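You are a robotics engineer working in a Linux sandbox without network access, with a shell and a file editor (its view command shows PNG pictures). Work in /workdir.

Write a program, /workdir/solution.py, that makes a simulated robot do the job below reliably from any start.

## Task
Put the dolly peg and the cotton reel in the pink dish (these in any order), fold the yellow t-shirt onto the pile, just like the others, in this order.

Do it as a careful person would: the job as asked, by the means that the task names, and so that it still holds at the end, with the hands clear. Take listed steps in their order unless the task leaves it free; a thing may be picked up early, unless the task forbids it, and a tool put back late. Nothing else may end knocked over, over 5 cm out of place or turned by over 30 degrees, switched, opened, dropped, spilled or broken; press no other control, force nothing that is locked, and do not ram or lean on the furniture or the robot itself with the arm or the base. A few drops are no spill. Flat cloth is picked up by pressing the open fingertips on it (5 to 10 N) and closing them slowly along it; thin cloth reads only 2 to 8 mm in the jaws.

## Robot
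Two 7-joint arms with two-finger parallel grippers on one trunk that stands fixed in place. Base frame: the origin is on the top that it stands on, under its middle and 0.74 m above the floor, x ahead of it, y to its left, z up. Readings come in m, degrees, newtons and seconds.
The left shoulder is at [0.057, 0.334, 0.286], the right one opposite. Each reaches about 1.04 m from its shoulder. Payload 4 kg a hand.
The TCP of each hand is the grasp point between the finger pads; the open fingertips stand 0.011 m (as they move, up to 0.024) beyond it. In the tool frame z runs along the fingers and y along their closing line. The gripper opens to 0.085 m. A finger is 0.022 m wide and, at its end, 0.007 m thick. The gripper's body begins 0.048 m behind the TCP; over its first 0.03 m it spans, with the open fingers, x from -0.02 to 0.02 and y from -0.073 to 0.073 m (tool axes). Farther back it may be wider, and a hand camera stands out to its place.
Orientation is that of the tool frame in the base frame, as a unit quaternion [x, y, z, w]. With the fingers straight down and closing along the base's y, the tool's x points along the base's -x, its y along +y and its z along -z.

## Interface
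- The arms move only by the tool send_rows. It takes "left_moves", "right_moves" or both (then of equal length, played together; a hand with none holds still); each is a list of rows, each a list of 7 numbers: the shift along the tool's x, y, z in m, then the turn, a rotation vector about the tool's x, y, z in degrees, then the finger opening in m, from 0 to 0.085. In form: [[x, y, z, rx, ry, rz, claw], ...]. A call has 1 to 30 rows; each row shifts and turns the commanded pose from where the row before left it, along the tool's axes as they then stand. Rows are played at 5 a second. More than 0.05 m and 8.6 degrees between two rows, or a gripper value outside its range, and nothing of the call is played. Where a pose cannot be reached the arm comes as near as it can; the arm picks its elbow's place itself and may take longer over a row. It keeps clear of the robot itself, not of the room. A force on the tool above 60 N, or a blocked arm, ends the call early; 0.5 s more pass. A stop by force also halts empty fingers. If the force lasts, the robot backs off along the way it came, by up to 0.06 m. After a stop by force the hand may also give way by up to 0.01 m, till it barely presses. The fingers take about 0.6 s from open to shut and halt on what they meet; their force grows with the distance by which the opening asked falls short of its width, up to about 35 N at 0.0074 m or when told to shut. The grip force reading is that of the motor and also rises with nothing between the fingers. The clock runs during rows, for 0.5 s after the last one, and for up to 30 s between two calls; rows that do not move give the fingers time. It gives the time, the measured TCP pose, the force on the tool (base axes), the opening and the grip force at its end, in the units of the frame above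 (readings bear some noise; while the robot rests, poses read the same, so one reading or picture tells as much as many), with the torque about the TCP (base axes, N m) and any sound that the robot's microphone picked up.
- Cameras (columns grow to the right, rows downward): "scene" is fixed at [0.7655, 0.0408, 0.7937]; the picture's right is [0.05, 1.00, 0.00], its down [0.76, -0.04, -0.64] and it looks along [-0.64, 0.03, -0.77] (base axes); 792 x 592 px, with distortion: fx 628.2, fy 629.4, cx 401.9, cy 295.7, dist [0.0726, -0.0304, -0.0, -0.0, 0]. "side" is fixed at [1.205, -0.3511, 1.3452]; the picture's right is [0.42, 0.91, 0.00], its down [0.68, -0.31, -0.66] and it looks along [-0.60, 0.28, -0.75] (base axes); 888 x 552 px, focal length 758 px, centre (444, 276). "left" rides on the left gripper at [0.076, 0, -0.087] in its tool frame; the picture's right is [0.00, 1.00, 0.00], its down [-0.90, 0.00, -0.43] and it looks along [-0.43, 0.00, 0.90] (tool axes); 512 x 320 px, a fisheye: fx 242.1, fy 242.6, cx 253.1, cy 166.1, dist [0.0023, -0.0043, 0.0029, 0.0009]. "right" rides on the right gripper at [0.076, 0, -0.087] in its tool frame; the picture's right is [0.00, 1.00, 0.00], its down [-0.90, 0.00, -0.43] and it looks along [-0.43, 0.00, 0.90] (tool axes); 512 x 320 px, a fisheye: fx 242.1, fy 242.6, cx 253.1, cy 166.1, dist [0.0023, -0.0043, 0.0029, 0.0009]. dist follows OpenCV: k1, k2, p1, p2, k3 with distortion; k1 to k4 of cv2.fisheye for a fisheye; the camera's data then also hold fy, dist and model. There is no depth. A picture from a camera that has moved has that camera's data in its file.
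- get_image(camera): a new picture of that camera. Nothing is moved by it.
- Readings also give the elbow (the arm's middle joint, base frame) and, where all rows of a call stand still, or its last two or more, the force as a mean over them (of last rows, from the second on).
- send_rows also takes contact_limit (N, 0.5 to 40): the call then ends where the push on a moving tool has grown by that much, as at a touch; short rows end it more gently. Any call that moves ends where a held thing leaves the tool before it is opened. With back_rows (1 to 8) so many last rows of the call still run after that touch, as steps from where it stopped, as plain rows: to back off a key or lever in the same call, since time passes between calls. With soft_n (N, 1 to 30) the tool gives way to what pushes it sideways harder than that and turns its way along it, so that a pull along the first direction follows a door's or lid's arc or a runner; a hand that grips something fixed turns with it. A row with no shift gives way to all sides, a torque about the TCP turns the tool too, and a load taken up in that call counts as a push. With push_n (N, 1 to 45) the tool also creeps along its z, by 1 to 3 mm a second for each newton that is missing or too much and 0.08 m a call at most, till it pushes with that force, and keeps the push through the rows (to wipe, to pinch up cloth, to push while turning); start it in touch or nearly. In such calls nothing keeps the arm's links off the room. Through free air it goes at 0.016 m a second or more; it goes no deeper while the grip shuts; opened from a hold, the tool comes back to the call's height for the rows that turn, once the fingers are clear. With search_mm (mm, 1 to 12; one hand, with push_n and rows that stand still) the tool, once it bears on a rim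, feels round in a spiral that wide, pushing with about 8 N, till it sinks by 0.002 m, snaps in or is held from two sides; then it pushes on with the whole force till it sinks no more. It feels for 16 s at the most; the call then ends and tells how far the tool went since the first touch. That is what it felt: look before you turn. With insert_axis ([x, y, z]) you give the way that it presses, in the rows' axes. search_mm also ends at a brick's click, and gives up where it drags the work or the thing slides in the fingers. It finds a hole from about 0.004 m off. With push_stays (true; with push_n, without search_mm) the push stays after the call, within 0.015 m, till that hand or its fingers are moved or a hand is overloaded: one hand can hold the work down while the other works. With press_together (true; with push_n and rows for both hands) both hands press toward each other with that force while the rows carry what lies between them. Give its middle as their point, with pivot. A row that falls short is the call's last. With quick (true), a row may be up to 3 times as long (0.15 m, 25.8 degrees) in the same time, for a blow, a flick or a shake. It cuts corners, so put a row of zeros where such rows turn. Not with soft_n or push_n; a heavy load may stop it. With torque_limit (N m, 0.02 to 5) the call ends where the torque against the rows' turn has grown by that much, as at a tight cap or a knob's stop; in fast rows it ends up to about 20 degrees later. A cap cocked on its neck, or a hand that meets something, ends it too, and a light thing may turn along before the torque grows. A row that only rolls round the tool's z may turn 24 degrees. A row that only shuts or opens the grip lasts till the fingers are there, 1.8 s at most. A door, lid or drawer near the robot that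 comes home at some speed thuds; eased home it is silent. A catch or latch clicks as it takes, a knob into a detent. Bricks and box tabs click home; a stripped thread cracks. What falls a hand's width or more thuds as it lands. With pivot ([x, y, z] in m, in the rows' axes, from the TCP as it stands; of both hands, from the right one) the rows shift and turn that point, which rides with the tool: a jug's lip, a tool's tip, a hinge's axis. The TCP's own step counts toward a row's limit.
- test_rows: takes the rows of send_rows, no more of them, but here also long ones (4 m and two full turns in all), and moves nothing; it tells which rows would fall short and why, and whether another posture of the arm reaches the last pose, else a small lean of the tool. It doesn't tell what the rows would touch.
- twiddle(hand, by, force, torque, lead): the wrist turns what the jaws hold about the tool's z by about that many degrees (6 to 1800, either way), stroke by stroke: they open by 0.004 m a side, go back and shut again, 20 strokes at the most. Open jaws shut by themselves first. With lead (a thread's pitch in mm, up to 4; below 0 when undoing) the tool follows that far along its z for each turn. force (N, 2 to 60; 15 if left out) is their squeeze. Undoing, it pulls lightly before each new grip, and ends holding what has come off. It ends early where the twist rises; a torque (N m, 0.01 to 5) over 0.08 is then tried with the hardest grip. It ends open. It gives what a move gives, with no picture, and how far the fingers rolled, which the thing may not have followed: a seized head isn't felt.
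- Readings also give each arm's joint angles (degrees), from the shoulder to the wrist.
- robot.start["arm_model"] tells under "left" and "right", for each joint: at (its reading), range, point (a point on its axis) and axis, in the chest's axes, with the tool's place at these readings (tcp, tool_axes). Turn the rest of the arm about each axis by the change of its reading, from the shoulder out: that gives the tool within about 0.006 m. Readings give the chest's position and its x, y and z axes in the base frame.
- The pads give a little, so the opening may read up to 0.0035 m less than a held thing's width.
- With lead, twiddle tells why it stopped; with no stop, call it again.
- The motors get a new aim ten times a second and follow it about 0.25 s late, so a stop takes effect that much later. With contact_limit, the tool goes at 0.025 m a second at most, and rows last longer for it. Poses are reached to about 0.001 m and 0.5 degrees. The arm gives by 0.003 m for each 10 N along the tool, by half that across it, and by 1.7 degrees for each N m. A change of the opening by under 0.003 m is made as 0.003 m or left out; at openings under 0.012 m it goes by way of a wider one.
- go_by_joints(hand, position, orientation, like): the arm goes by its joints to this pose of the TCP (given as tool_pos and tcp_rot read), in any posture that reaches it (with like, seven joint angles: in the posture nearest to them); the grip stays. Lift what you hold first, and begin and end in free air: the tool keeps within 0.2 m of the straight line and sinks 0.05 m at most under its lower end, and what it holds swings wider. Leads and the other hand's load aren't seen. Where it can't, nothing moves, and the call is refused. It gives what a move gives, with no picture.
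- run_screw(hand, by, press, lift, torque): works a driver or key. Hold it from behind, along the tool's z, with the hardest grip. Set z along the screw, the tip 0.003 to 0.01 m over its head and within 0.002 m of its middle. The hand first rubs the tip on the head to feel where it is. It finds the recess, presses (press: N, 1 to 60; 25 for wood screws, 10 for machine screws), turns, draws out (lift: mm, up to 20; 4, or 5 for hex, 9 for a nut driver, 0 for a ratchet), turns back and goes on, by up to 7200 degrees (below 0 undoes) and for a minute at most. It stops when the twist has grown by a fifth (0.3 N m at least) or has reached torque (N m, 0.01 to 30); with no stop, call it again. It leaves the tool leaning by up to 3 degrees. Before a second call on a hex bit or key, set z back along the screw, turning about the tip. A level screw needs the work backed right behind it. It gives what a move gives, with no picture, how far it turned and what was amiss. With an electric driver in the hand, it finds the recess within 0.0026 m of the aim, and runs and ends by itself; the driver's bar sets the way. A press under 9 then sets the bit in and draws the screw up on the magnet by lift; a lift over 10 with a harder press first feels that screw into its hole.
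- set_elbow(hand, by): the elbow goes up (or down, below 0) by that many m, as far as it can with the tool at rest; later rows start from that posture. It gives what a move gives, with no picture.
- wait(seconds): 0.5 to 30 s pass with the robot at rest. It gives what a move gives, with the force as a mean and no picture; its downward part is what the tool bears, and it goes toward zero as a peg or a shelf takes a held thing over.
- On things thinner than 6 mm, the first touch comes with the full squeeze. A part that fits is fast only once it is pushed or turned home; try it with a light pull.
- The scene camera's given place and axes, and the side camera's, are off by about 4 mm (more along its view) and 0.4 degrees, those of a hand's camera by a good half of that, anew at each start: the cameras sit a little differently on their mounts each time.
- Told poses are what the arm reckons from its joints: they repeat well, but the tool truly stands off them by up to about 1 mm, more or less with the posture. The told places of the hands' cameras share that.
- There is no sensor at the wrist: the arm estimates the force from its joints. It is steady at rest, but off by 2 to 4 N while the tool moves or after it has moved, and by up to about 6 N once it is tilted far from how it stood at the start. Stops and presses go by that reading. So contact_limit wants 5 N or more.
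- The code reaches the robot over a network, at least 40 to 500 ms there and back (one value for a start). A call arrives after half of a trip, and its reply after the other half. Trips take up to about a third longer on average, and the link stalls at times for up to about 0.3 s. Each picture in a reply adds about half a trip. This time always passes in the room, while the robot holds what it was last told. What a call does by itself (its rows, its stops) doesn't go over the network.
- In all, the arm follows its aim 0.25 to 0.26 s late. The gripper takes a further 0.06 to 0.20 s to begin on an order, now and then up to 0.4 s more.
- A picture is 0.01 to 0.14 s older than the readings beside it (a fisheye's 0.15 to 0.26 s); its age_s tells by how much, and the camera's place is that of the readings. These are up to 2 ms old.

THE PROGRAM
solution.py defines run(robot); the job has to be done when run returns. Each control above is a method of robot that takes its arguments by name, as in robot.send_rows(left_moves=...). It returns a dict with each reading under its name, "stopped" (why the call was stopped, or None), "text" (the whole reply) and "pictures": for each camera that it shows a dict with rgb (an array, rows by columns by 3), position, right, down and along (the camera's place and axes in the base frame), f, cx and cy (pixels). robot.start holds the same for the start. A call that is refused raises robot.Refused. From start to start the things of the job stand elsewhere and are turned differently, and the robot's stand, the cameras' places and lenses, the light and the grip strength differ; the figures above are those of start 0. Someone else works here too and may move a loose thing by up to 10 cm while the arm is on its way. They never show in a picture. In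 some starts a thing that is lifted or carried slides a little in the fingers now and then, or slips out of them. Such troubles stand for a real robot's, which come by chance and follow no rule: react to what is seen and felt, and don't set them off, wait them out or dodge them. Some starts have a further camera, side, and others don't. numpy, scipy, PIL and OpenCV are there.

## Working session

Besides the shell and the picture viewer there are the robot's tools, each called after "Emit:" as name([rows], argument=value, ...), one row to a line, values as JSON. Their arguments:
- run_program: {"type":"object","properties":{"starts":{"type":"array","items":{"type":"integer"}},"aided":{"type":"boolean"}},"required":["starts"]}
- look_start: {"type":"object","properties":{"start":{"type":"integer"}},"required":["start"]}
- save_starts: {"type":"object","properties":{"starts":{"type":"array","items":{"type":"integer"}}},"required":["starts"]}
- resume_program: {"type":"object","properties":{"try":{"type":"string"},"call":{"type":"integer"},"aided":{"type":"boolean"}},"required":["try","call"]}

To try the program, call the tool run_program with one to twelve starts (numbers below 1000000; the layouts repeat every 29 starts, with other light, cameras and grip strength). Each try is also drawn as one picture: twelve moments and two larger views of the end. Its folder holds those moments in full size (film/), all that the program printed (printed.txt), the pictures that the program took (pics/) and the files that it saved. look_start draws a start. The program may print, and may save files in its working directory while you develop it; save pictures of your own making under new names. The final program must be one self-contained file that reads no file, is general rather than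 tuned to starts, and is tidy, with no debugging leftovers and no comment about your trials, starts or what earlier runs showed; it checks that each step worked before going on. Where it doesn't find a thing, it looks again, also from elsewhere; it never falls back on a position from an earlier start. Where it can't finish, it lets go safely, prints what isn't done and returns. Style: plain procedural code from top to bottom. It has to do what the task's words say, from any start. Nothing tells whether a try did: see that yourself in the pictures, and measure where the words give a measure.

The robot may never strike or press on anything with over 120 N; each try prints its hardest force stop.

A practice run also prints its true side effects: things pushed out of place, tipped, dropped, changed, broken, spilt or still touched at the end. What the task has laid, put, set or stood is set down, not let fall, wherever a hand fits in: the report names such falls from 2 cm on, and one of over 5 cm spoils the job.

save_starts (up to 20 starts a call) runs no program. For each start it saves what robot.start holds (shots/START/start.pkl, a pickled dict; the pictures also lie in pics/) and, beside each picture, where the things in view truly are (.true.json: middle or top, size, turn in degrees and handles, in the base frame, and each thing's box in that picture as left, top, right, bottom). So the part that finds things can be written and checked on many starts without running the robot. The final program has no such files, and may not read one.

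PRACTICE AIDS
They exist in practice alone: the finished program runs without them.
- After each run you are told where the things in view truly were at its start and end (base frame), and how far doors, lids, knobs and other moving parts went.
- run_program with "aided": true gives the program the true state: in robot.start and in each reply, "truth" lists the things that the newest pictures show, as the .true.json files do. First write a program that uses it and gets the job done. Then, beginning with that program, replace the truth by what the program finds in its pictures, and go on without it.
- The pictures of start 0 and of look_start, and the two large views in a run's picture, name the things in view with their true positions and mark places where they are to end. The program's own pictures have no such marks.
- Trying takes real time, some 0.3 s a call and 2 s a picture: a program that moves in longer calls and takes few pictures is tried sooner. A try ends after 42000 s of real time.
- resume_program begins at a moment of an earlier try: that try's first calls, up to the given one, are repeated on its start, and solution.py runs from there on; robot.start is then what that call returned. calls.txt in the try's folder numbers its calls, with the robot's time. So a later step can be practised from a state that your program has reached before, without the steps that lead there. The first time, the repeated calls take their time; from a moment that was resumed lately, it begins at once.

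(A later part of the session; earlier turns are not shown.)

View /workdir/tmp/g.png

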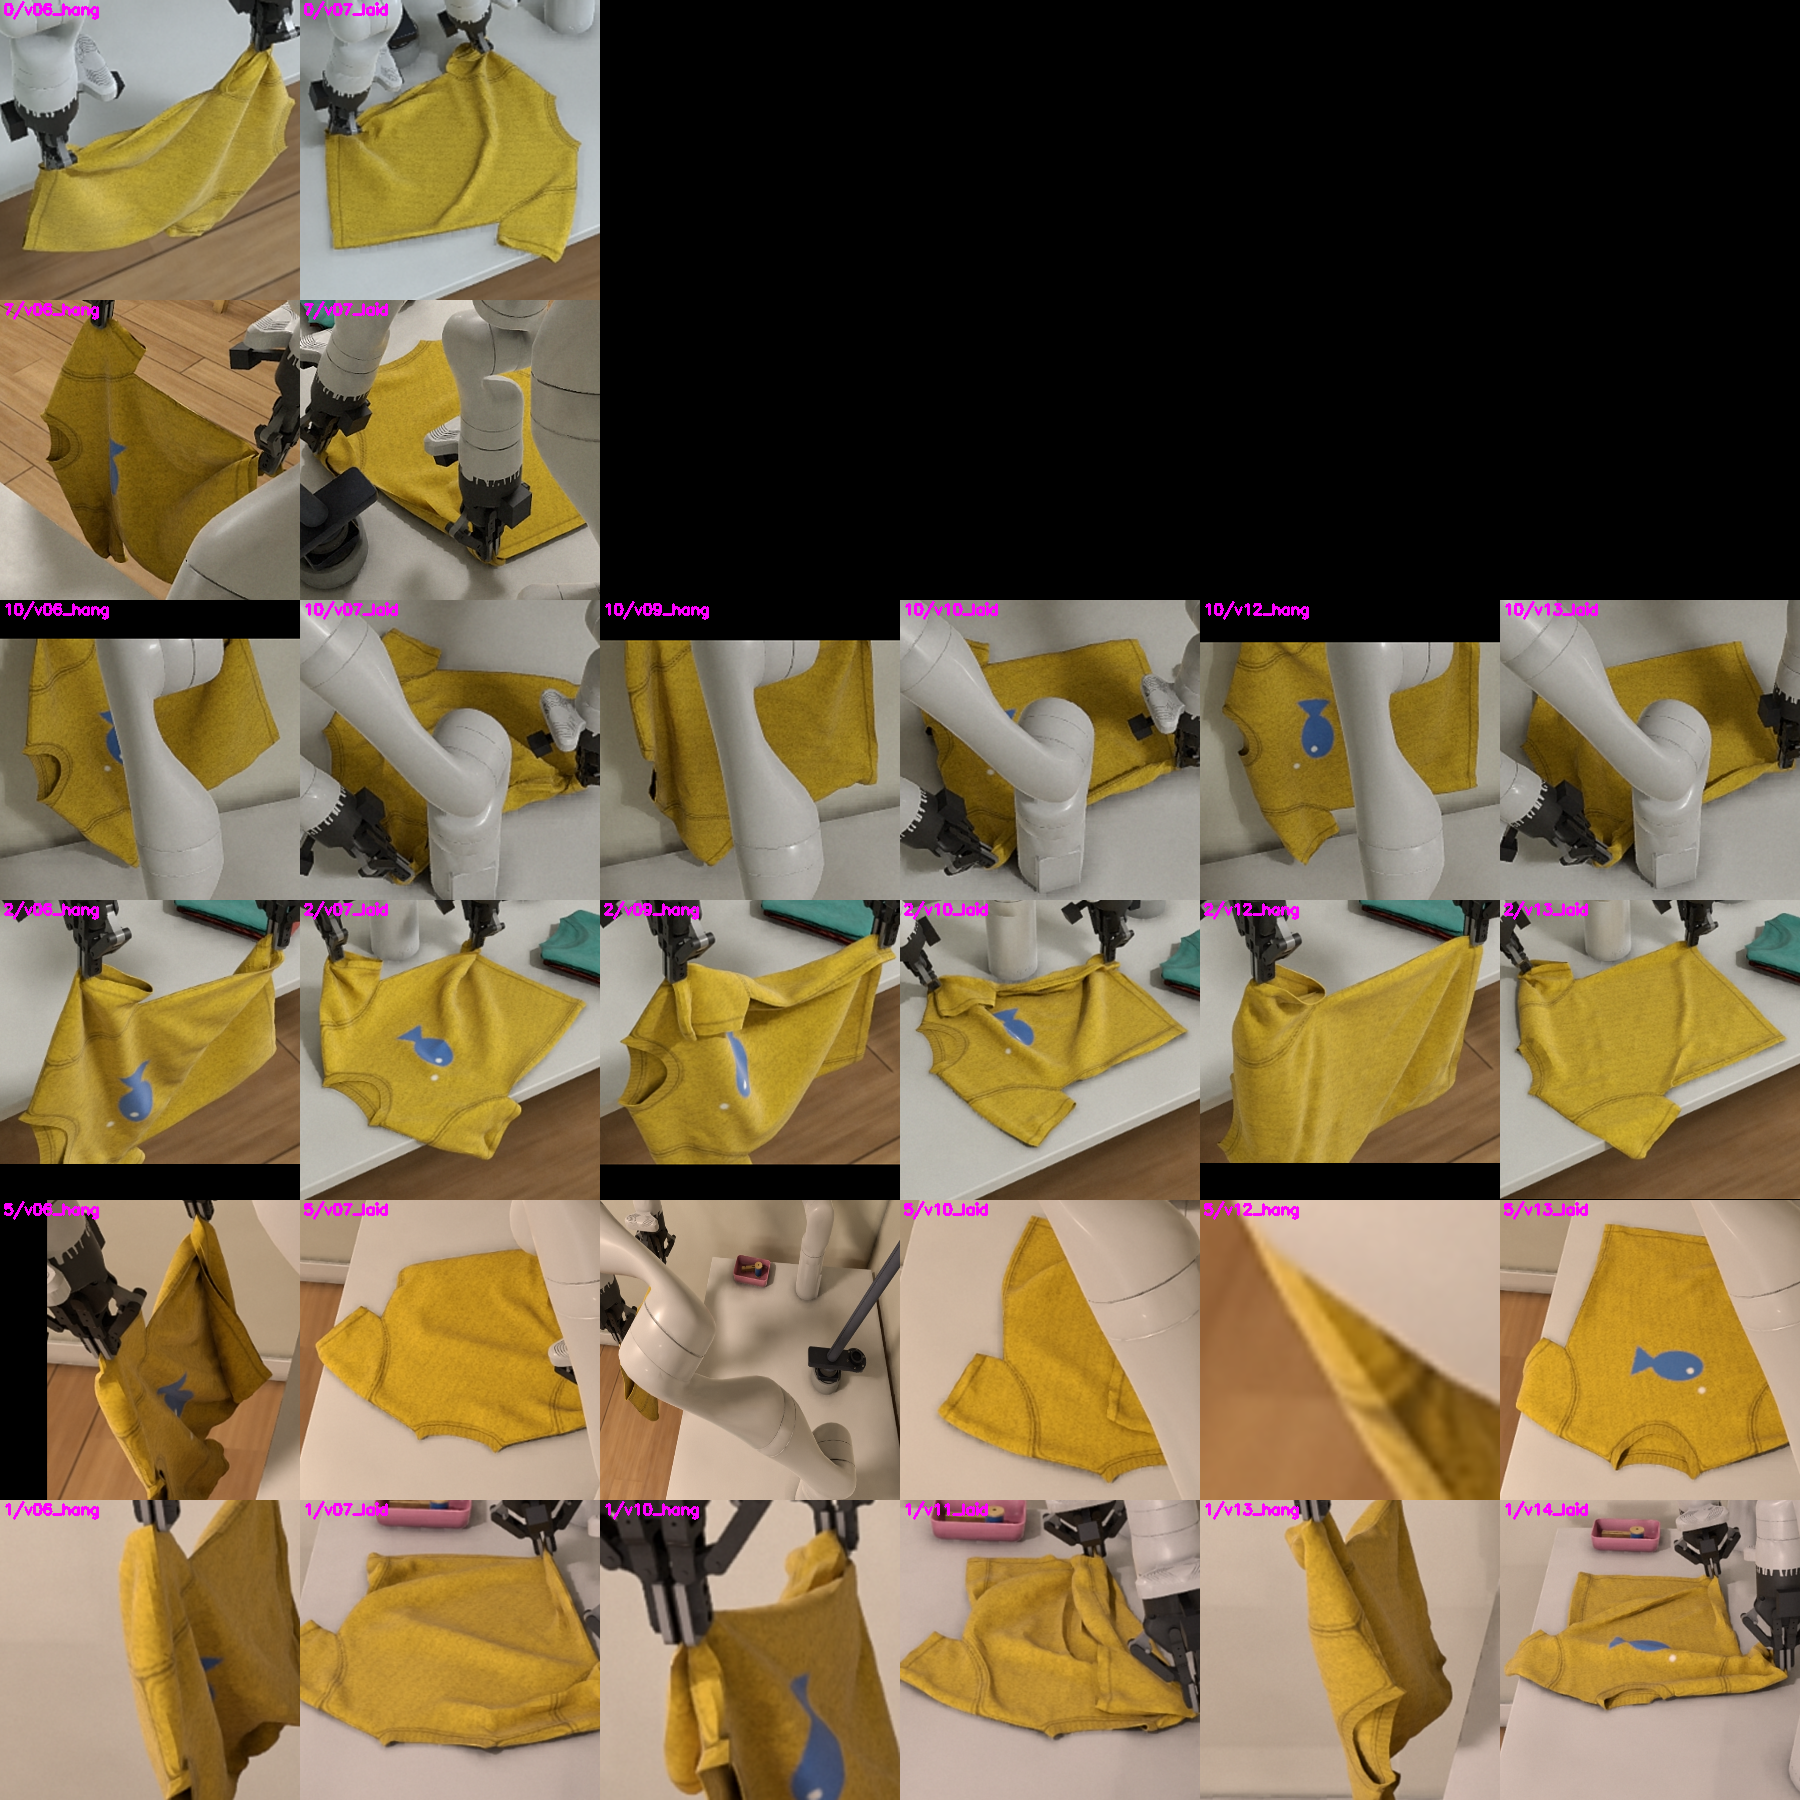

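```bash
cd /workdir; ls; wc -l sol/*; cat sol/1_motion.py
```

```text
pics
runs
shots
sim
sol
solution.py
start0
tmp
  268 sol/1_motion.py
  166 sol/2_sight.py
  337 sol/3_things.py
  411 sol/4_cloth.py
   41 sol/9_run.py
    1 sol/build.sh
   80 sol/dev.py
    3 sol/variants.py
 1307 total
"""Put the dolly peg and the cotton reel in the dish, then fold the t-shirt onto the pile.

A hand's pose is [x, y, z, heading, lean x, lean y]: the place of the shut fingertips, the
direction of the hand's camera (the jaws close across it) and how the fingers lean from
straight down, in radians. A flat thing's frame is (origin, angle of its second axis).
"""
import cv2
import numpy as np
from scipy.spatial.transform import Rotation

HANDS = ("left", "right")
OTHER = {"left": "right", "right": "left"}
SIDE = {"left": 1.0, "right": -1.0}
SHOULDER = {"left": np.array([0.06, 0.334, 0.286]), "right": np.array([0.06, -0.334, 0.286])}
TRUNK = np.array([-0.03, 0.0])
UPPER_ARM, FOREARM, HAND, TIP = 0.4208, 0.3143, 0.334, 0.024

# Balls that stand for a hand: place in the tool frame from the fingertips, and radius.
HAND_BALLS = np.array([
    [0, 0, -0.02, 0.02], [0, 0.035, -0.08, 0.03], [0, -0.035, -0.08, 0.03],
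    [0, 0, -0.14, 0.045], [0, 0, -0.2, 0.045], [0, 0, -0.27, 0.048], [0, 0, -HAND, 0.052],
    [0.076, 0, -0.115, 0.022], [0.055, 0.02, -0.2, 0.033], [0.055, -0.02, -0.2, 0.033]])
RADII = np.r_[HAND_BALLS[:, 3], [0.046] * 4, [0.056], [0.046] * 4, [0.056], [0.047] * 4]
PITCHES = np.radians(np.arange(-52, 53, 4))

now = {}  # what is known at present: readings, grips, pictures and the things found


# ---------------------------------------------------------------- geometry

def unit(angle):
    return np.array([np.cos(angle), np.sin(angle)])


def bearing(vector):
    return np.arctan2(vector[1], vector[0])


def wrap(angle, period=2 * np.pi):
    return (angle + period / 2) % period - period / 2


def place(frame, points):
    """Base coordinates of points given across and along a flat thing."""
    origin, angle = frame
    return origin + np.asarray(points) @ np.array([unit(angle - np.pi / 2), unit(angle)])


def local(frame, points):
    origin, angle = frame
    return (np.asarray(points) - origin) @ np.array([unit(angle - np.pi / 2), unit(angle)]).T


def rectangle(size):
    return np.array([[1, 1], [1, -1], [-1, -1], [-1, 1]]) * np.array(size) / 2


def gap_to(frame, size, points):
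    """How far points lie outside a rectangle (below zero inside it)."""
    out = np.abs(local(frame, points)) - np.array(size) / 2
    return np.linalg.norm(np.maximum(out, 0), axis=-1) + np.minimum(out.max(axis=-1), 0)


# ---------------------------------------------------------------- the arms

def rotation(poses):
    poses = np.atleast_2d(poses)
    zero = np.zeros(len(poses))
    lean = Rotation.from_rotvec(np.c_[poses[:, 5], -poses[:, 4], zero])
    return lean * Rotation.from_quat(np.c_[np.cos(poses[:, 3] / 2), np.sin(poses[:, 3] / 2), zero, zero])


def note(reply):
    """Keep the readings of a reply, with each hand's pose in this program's terms."""
    now["reply"] = reply
    for hand in HANDS:
        turn = Rotation.from_quat(reply[hand + "_tcp_rot"])
        axis = turn.apply([0, 0, 1])
        tip = np.array(reply[hand + "_tool_pos"]) + TIP * axis
        lean = np.arccos(np.clip(-axis[2], -1, 1)) * unit(bearing(axis))
        camera = (Rotation.from_rotvec([-lean[1], lean[0], 0]) * turn).apply([1, 0, 0])
        outward = bearing(tip - HAND * axis - SHOULDER[hand])
        now[hand] = np.r_[tip, outward + wrap(bearing(camera) - outward), lean]
    return reply


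def skeleton(hand, poses):
    """Centres of the balls that stand for an arm with its elbow up, for each pose."""
    poses = np.atleast_2d(poses)
    axes = rotation(poses).as_matrix()
    balls = poses[:, None, :3] + np.einsum("nij,kj->nki", axes, HAND_BALLS[:, :3])
    shoulder, wrist = SHOULDER[hand], balls[:, 6]
    span = wrist - shoulder
    flat, far = np.linalg.norm(span[:, :2], axis=1) + 1e-9, np.linalg.norm(span, axis=1)
    opening = (UPPER_ARM ** 2 + far ** 2 - FOREARM ** 2) / (2 * UPPER_ARM * far)
    rise = np.arctan2(span[:, 2], flat) + np.arccos(np.clip(opening, -1, 1))
    elbow = shoulder + UPPER_ARM * np.c_[span[:, :2] * (np.cos(rise) / flat)[:, None], np.sin(rise)]
    share = np.arange(1, 6)[None, :, None] / 5
    column = shoulder * np.c_[np.ones((4, 2)), [0.75, 0.5, 0.25, 0.05]]
    return np.concatenate([balls, wrist[:, None] + (elbow - wrist)[:, None] * share,
                           elbow[:, None] + (shoulder - elbow)[:, None] * share,
                           np.broadcast_to(column, (len(poses), 4, 3))], axis=1)


def strain(hand, poses, other_pose=None):
    """Cost of poses for nearing a joint limit, the robot, the table or a wall; 1 is tight."""
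    poses = np.atleast_2d(poses)
    balls = skeleton(hand, poses)
    wrist, elbow = balls[:, 6], balls[:, 14]
    span = wrist - SHOULDER[hand]
    far = np.linalg.norm(span, axis=1)
    forearm, (camera, _, fingers) = (wrist - elbow) / FOREARM, rotation(poses).as_matrix().transpose(2, 0, 1)
    bend = np.arccos(np.clip(np.sum(forearm * fingers, axis=1), -1, 1))
    outward = np.arctan2(span[:, 1], span[:, 0])
    droop = np.sum(np.cross(forearm, fingers)[:, :2] * unit(outward + np.pi / 2).T, axis=1)
    twist = np.arctan2(np.sum(np.cross(camera, forearm) * fingers, axis=1), np.sum(camera * forearm, axis=1))
    roll = poses[:, 3] - outward
    roll += wrap(twist - roll) * np.clip(droop / 0.3, 0, 1)
    excess = [(far - 0.70) / 0.022, (0.29 - far) / 0.025, (bend - 1.85) / 0.14, (0.25 - droop) / 0.4,
              (0.16 - np.linalg.norm(span[:, :2], axis=1)) / 0.06, (np.abs(roll) - 2.5) / 0.4]
    cost = sum(np.maximum(term, 0) ** 2 for term in excess)

    def crowding(gaps, wanted):
        return np.maximum(1 - gaps.reshape(len(poses), -1).min(axis=1) / wanted, 0) ** 2

    def between(mine, fixed, radii):
        squares = (mine ** 2).sum(-1)[..., None] + (fixed ** 2).sum(-1) - 2 * mine @ fixed.T
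        return np.sqrt(np.maximum(squares, 0)) - RADII[:mine.shape[1], None] - radii

    moving, radii = balls[:, :19], RADII[:19]
    others = skeleton(OTHER[hand], now[OTHER[hand]] if other_pose is None else other_pose)[0]
    cost += 3 * crowding(between(moving, others, RADII), 0.05)
    cost += 3 * crowding(between(balls[:, :10], balls[0, 19:], RADII[19:]), 0.035)
    cost += 3 * crowding(np.linalg.norm(moving[..., :2] - TRUNK, axis=2) - radii - 0.035, 0.04)
    cost += 3 * crowding(moving[:, 1:, 2] - radii[1:], 0.025)
    low, high = now["room"]
    inside = np.minimum(moving[..., :2] - low, high - moving[..., :2]).min(axis=2)
    return cost + 3 * crowding(inside - radii, 0.03)


def easiest(hand, poses, other_pose=None, extra=0.0):
    """The least strained of some poses, upright ones first, and its cost."""
    poses = np.asarray(poses)
    cost = strain(hand, poses, other_pose) + 0.6 * (poses[:, 4:] ** 2).sum(axis=1) + extra
    return poses[np.argmin(cost)].copy(), cost.min()


def level_poses(point, headings, pitches=PITCHES):
    """Poses at a point that keep both fingertips equally high, either way round."""
    return np.array([[*point, heading, *(pitch * unit(heading))]
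                     for given in headings for heading in wrap(given, np.pi) + np.pi * np.array([-1, 0, 1])
                     for pitch in pitches])


def relax(hand, pose, before, other_pose):
    """The pose with the lean, not far from the one before, that eases the arm most."""
    steps = np.radians([-27, -19, -12, -7, -3, 0, 3, 7, 12, 19, 27])
    change = np.stack(np.meshgrid(steps, steps), axis=-1).reshape(-1, 2)
    poses = np.c_[np.tile(pose[:4], (len(change), 1)), before[4:6] + change]
    return easiest(hand, poses, other_pose, 0.6 * (change ** 2).sum(axis=1))[0]


def plan(ways, start=None):
    """Poses and openings, close together, along the hands' ways.

    A way is a list of (target, opening). A target is [x, y, z], with a heading, or with a
    heading and a lean; None keeps the pose or the opening.
    """
    last = {hand: np.r_[(start or now)[hand], now["grip"][hand]] for hand in HANDS}
    track = [dict(last)]
    for leg in zip(*ways.values()):
        begin, goal, given = dict(last), {}, {}
        for hand, (target, opening) in zip(ways, leg):
            target = last[hand][:6] if target is None else np.asarray(target, float)
            goal[hand] = np.r_[target, last[hand][len(target):6], last[hand][6] if opening is None else opening]
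            given[hand] = len(target) == 6
        parts = max(max(np.linalg.norm(goal[hand][:3] - begin[hand][:3]) / 0.08,
                        abs(goal[hand][3] - begin[hand][3]) / 0.5, 1) for hand in ways)
        for share in np.linspace(0, 1, int(np.ceil(parts)) + 1)[1:]:
            ahead = {hand: begin[hand] + share * (goal[hand] - begin[hand]) for hand in ways}
            for hand in ways:
                pose = ahead[hand][:6]
                if not given[hand]:
                    pose = relax(hand, pose, last[hand], last[OTHER[hand]][:6])
                elif share < 1 and strain(hand, pose, last[OTHER[hand]][:6])[0] > 0.6:
                    pose = relax(hand, pose, pose, last[OTHER[hand]][:6])
                last[hand] = np.r_[pose, goal[hand][6]]
            track.append(dict(last))
    return {hand: np.array([step[hand] for step in track]) for hand in ways}


def in_rows(tracks, pace):
    """The tracks in steps that fit a row, and the rows for these steps."""
    rows_needed = 0
    for track in tracks.values():
        turns = rotation(track)
        tcp = track[:, :3] - TIP * turns.apply([0, 0, 1])
        rows_needed = np.maximum(rows_needed, np.maximum(
            np.linalg.norm(np.diff(tcp, axis=0), axis=1) / pace, (turns[:-1].inv() * turns[1:]).magnitude() / 0.135))
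    clock = np.r_[0, np.cumsum(rows_needed + 1e-3)]
    ticks = np.linspace(0, clock[-1], int(np.ceil(clock[-1])) + 1)
    steps, rows = {}, {}
    for hand, track in tracks.items():
        poses = np.array([np.interp(ticks, clock, column) for column in track[:, :6].T]).T
        steps[hand] = np.c_[poses, track[np.minimum(np.searchsorted(clock, ticks), len(track) - 1), 6]]
        turns = rotation(poses)
        shifts = turns[:-1].inv().apply(np.diff(poses[:, :3] - TIP * turns.apply([0, 0, 1]), axis=0))
        rows[hand] = np.c_[shifts, np.degrees((turns[:-1].inv() * turns[1:]).as_rotvec()), steps[hand][1:, 6]]
    return steps, rows


def move(robot, ways, pace=0.045, **options):
    """Play the ways of one or both hands, passing over steps out of reach; true if they got to their ends."""
    tracks = plan(ways)
    for _ in range(8):
        steps, rows = in_rows(tracks, pace)
        reply = note(robot.send_rows(**{hand + "_moves": rows[hand][:30].tolist() for hand in ways}, **options))
        misses = sum(np.linalg.norm((steps[hand][1:31, :6] - now[hand]) * [1, 1, 1, 0.05, 0.05, 0.05], axis=1)
                     for hand in ways)
        short = misses[-1] > 0.012 * len(ways)
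        reached = 1 + np.argmin(misses) if short else len(misses)
        for hand in ways:
            now["grip"][hand] = steps[hand][reached, 6]
        last = len(steps[hand]) - 1
        if reply["stopped"] or reached == last:
            return not reply["stopped"] and not short
        tracks = {hand: np.vstack([np.r_[now[hand], now["grip"][hand]], steps[hand][min(reached + 1 + 3 * short, last):]])
                  for hand in ways}
    return False


def set_grip(robot, openings, **options):
    """Stand still and take each hand through its list of openings."""
    rows = {hand + "_moves": [[0, 0, 0, 0, 0, 0, float(width)] for width in widths]
            for hand, widths in openings.items()}
    for hand, widths in openings.items():
        now["grip"][hand] = widths[-1]
    return not note(robot.send_rows(**rows, **options))["stopped"]


def width_in(hand):
    return now["reply"][hand + "_opening"]


def raised(pose, by):
    return np.asarray(pose, float) + np.r_[0, 0, by, np.zeros(len(pose) - 3)]


def at_height(pose, height):
    return raised(pose, height - pose[2])


def rest_pose(hand):
    return np.array([0.38, SIDE[hand] * 0.26, 0.36, 0.0, 0.0, 0.0])


def stand_up(robot, hand):
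    """Bring a free hand to its rest pose, with the elbow up and the camera outward."""
    pose = rest_pose(hand)
    note(robot.go_by_joints(hand=hand, position=raised(pose, TIP)[:3].tolist(),
                            orientation=rotation(pose).as_quat()[0].tolist(),
                            like=[SIDE[hand] * 13, 0, 0, 95, 0, 85, -SIDE[hand] * 13]))


def wound_up(hand):
    """Whether the wrist of a hand that points down has rolled over."""
    angles = now["reply"][hand + "_joint angles"]
    return abs(angles[4]) > 90 or angles[5] < 0
```

```bash
cd /workdir; cat sol/2_sight.py
```

```text
# ---------------------------------------------------------------- seeing

# Hue from, hue to (0 to 180) and least saturation, once the table is made grey.
COLOURS = {"yellow": (19, 34, 140), "pink": (150, 178, 45), "teal": (70, 96, 70),
           "blue": (97, 125, 55), "wood": (8, 28, 50), "any": (0, 180, 60)}
TABLE_SIZE = (0.71, 1.39)


def pixels_of(picture, points):
    """Where points fall in a hand camera's picture, and whether they are in view."""
    ray = points - np.asarray(picture["position"], np.float32)
    x, y, z = (ray @ np.asarray(picture[axis], np.float32) for axis in ("right", "down", "along"))
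    off = np.hypot(x, y) + 1e-9
    angle = np.arctan2(off, z)
    scale = angle * np.polyval([*picture["dist"][::-1], 1], angle ** 2) / off
    column, row = x * scale * picture["f"] + picture["cx"], y * scale * picture["fy"] + picture["cy"]
    height, width = picture["rgb"].shape[:2]
    seen = (angle < 1.05) & (column > 1) & (column < width - 2) & (row > 1) & (row < height - 2)
    return column.astype(np.float32), row.astype(np.float32), seen


def take_picture(robot, hand):
    """A hand camera's picture with the table made grey and the robot's own parts marked."""
    picture = dict(robot.get_image(camera=hand)["pictures"][hand])
    rgb = picture["rgb"].astype(np.float32)
    if hand not in now["gain"]:
        patch = np.stack(np.meshgrid(np.arange(0.12, 0.43, 0.01), SIDE[hand] * np.arange(-0.2, 0.38, 0.01), [0]), -1)
        column, row, seen = pixels_of(picture, patch.reshape(-1, 3))
        samples = rgb[row[seen].astype(int), column[seen].astype(int)]
        dimmest = samples.min(axis=1)
        now["gain"][hand] = 190 / np.median(samples[dimmest >= np.percentile(dimmest, 75)], axis=0)
    picture["rgb"] = np.clip(rgb * now["gain"][hand], 0, 255).astype(np.uint8)
    hsv = cv2.cvtColor(cv2.blur(picture["rgb"], (3, 3)), cv2.COLOR_RGB2HSV)
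    hidden = (hsv[..., 2] < 75) & (hsv[..., 1] < 110)
    _, labels = cv2.connectedComponents(cv2.morphologyEx(hidden.astype(np.uint8), cv2.MORPH_OPEN, np.ones((3, 3))))
    hidden = cv2.dilate((hidden & np.isin(labels, labels[-3][labels[-3] > 0])).astype(np.uint8), np.ones((7, 7)))
    pose, half = now[hand], width_in(hand) / 2
    for sign in (1, -1):
        finger = np.array([[x, sign * y, z] for x in (-0.013, 0.013) for y in (half - 0.002, half + 0.011)
                           for z in (0.002, -0.05)])
        column, row, _ = pixels_of(picture, pose[:3] + rotation(pose).apply(finger))
        cv2.fillConvexPoly(hidden, cv2.convexHull(np.c_[column, row].astype(np.int32)), 1)
    balls = np.r_[skeleton(OTHER[hand], now[OTHER[hand]])[0], skeleton(hand, pose)[0, 15:]]
    for centre, radius in zip(balls, np.r_[RADII, RADII[15:]]):
        ray = centre - picture["position"]
        if ray @ picture["along"] > 0.2 * np.linalg.norm(ray):
            side = np.cross(ray, picture["down"])
            rim = np.array([side, np.cross(ray, side)])
            rim = unit(np.arange(0, 6.28, 0.4)).T @ (rim / np.linalg.norm(rim, axis=1)[:, None])
            column, row, _ = pixels_of(picture, centre + 1.1 * radius * rim)
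            cv2.fillPoly(hidden, [np.c_[column, row].astype(np.int32)], 1)
    picture["hidden"] = hidden
    return picture


def from_above(picture, centre, reach, height, cell):
    """The picture laid onto a level plane around a centre; rows run along x, columns along y."""
    reach = np.broadcast_to(reach, 2)
    x, y = (np.arange(c - r, c + r, cell, dtype=np.float32) for c, r in zip(centre, reach))
    points = np.stack(np.broadcast_arrays(x[:, None], y[None], np.float32(height)), axis=-1)
    column, row, seen = pixels_of(picture, points)
    rgb = cv2.remap(picture["rgb"], column, row, cv2.INTER_LINEAR)
    seen &= cv2.remap(picture["hidden"], column, row, cv2.INTER_NEAREST) == 0
    low, high = now["table"]
    on_table = ((points[..., :2] > low) & (points[..., :2] < high)).all(axis=-1)
    return {"rgb": rgb, "hsv": cv2.cvtColor(rgb, cv2.COLOR_RGB2HSV), "xy": points[..., :2],
            "seen": seen, "known": seen & on_table, "cell": cell}


def coloured(view, *names):
    hue, saturation, value = np.moveaxis(view["hsv"], -1, 0)
    mask = np.zeros(hue.shape, bool)
    for name in names:
        first, last, least = COLOURS[name]
        mask |= (hue >= first) & (hue <= last) & (saturation >= least)
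    return mask & (value > 35) & (saturation > 125 - 0.4 * value) & view["known"]


def grown(view, mask, by):
    size = 2 * max(int(round(abs(by) / view["cell"])), 1) + 1
    disc = cv2.getStructuringElement(cv2.MORPH_ELLIPSE, (size, size))
    return (cv2.dilate if by > 0 else cv2.erode)(mask.astype(np.uint8), disc) > 0


def blobs(view, mask, least_area):
    """The connected parts of a mask that are large enough, largest first."""
    count, labels, stats, _ = cv2.connectedComponentsWithStats(mask.astype(np.uint8))
    order = sorted(range(1, count), key=lambda k: -stats[k, cv2.CC_STAT_AREA])
    return [labels == k for k in order if stats[k, cv2.CC_STAT_AREA] * view["cell"] ** 2 >= least_area]


def box_of(points):
    """Frame (second axis along the longer side) and size of the least rectangle round points."""
    centre, size, degrees = cv2.minAreaRect(np.asarray(points * 1000, np.float32))
    angle = np.radians(degrees + (90 if size[1] > size[0] else 0))
    return (np.array(centre) / 1000, angle), np.sort(size) / 1000


def painted(view, outline):
    """The mask of an outline given in base coordinates."""
    mask = np.zeros(view["known"].shape, np.uint8)
    corners = (outline - view["xy"][0, 0])[:, ::-1] / view["cell"]
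    return cv2.fillPoly(mask, [np.round(corners * 8).astype(np.int32)], 1, shift=3) > 0


def overlap(view, mask, outline):
    shape = painted(view, outline) & view["known"]
    return (shape & mask).sum() / max((shape | mask).sum(), 1)


def match(view, mask, outline, angles, traced=0):
    """The frame in which an outline covers a mask best, and how well (up to 1).

    With traced, only the rim along so many of the outline's first points counts.
    """
    cell = view["cell"]
    evidence = cv2.GaussianBlur(np.where(mask, 1.0, -1.0 * view["known"]).astype(np.float32), (0, 0), 0.004 / cell)
    best = (-np.inf, None)
    for angle in angles:
        corners = place((np.zeros(2), angle), outline) / cell
        low = np.floor(corners.min(axis=0) - 0.03 / cell)
        stamp, rim = np.zeros((2, *(corners.max(axis=0) + 0.03 / cell - low + 1).astype(int)), np.uint8)
        corners = np.round((corners - low)[:, ::-1] * 8).astype(np.int32)
        stamp = cv2.fillPoly(stamp, [corners], 255, cv2.LINE_AA, 3).astype(np.float32) / 255
        if traced:
            stamp = (2 * stamp - 1) * cv2.polylines(rim, [corners[:traced]], False, 1, int(0.05 / cell), shift=3)
        score = cv2.filter2D(evidence, -1, stamp / np.abs(stamp).sum(), anchor=(0, 0), borderType=cv2.BORDER_CONSTANT)
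        spot = np.unravel_index(np.argmax(score), score.shape)
        if score[spot] > best[0]:
            best = (score[spot], (view["xy"][spot] - low * cell, angle))
    return best[1], best[0] if traced else overlap(view, mask, place(best[1], outline))


def edge_profile(views, axis, band):
    """Places along an axis and how sharp a long, straight edge runs across each."""
    profiles = []
    for view in views:
        shade = cv2.GaussianBlur(np.log(view["rgb"].astype(np.float32) + 10), (0, 0), 0.7)
        step = np.roll(shade, 2, axis) - np.roll(shade, -2, axis)
        step -= (np.roll(step, 4, axis) + np.roll(step, -4, axis)) / 2
        plain = grown(view, view["seen"] & ~coloured(view, "yellow", "pink", "teal"), -0.025)
        across = view["xy"][..., 1 - axis]
        usable = plain & (across > band[0]) & (across < band[1])
        median = np.ma.median(np.ma.masked_where(np.dstack([~usable] * 3), step), axis=1 - axis)
        strength = np.ma.sqrt((median ** 2).sum(axis=-1))
        profiles.append(np.ma.masked_where(usable.sum(axis=1 - axis) * view["cell"] < 0.2, strength))
    places = np.moveaxis(views[0]["xy"][..., axis], axis, 0)[:, 0]
    return places.astype(float), np.ma.stack(profiles).mean(axis=0).filled(0)


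def measure_table(pictures):
    """Keep the corners of the table's top, and of the room that the arms may use over it."""
    now["table"] = (np.full(2, -np.inf), np.full(2, np.inf))
    views = [from_above(picture, (0.25, 0), (0.5, 1.15), 0, 0.004) for picture in pictures]
    x, sharp = edge_profile(views, 0, (-0.35, 0.35))
    edges = np.flatnonzero((x > 0.3) & (sharp > 0.07))
    front = x[edges[0] + np.argmax(sharp[edges[0]:edges[0] + 7])] if len(edges) else 0.5
    y, sharp = edge_profile(views, 1, (front - 0.55, front - 0.01))
    pairs = np.sqrt(sharp + 0.01)
    pairs = pairs[:, None] * pairs * (np.abs(y - y[:, None] - TABLE_SIZE[1]) < 0.018) * (y[:, None] < -0.37) * (y > 0.37)
    right, left = y[list(np.unravel_index(np.argmax(pairs), pairs.shape))]
    floor = np.mean([coloured(view, "wood")[view["xy"][..., 0] > front].sum() for view in views]) * 0.004 ** 2
    now["table"] = (np.array([front - TABLE_SIZE[0], right]), np.array([front, left]))
    now["room"] = (now["table"][0] - 0.02, now["table"][1] + [0.25 if floor > 0.02 else 0.02, 0.03])
```

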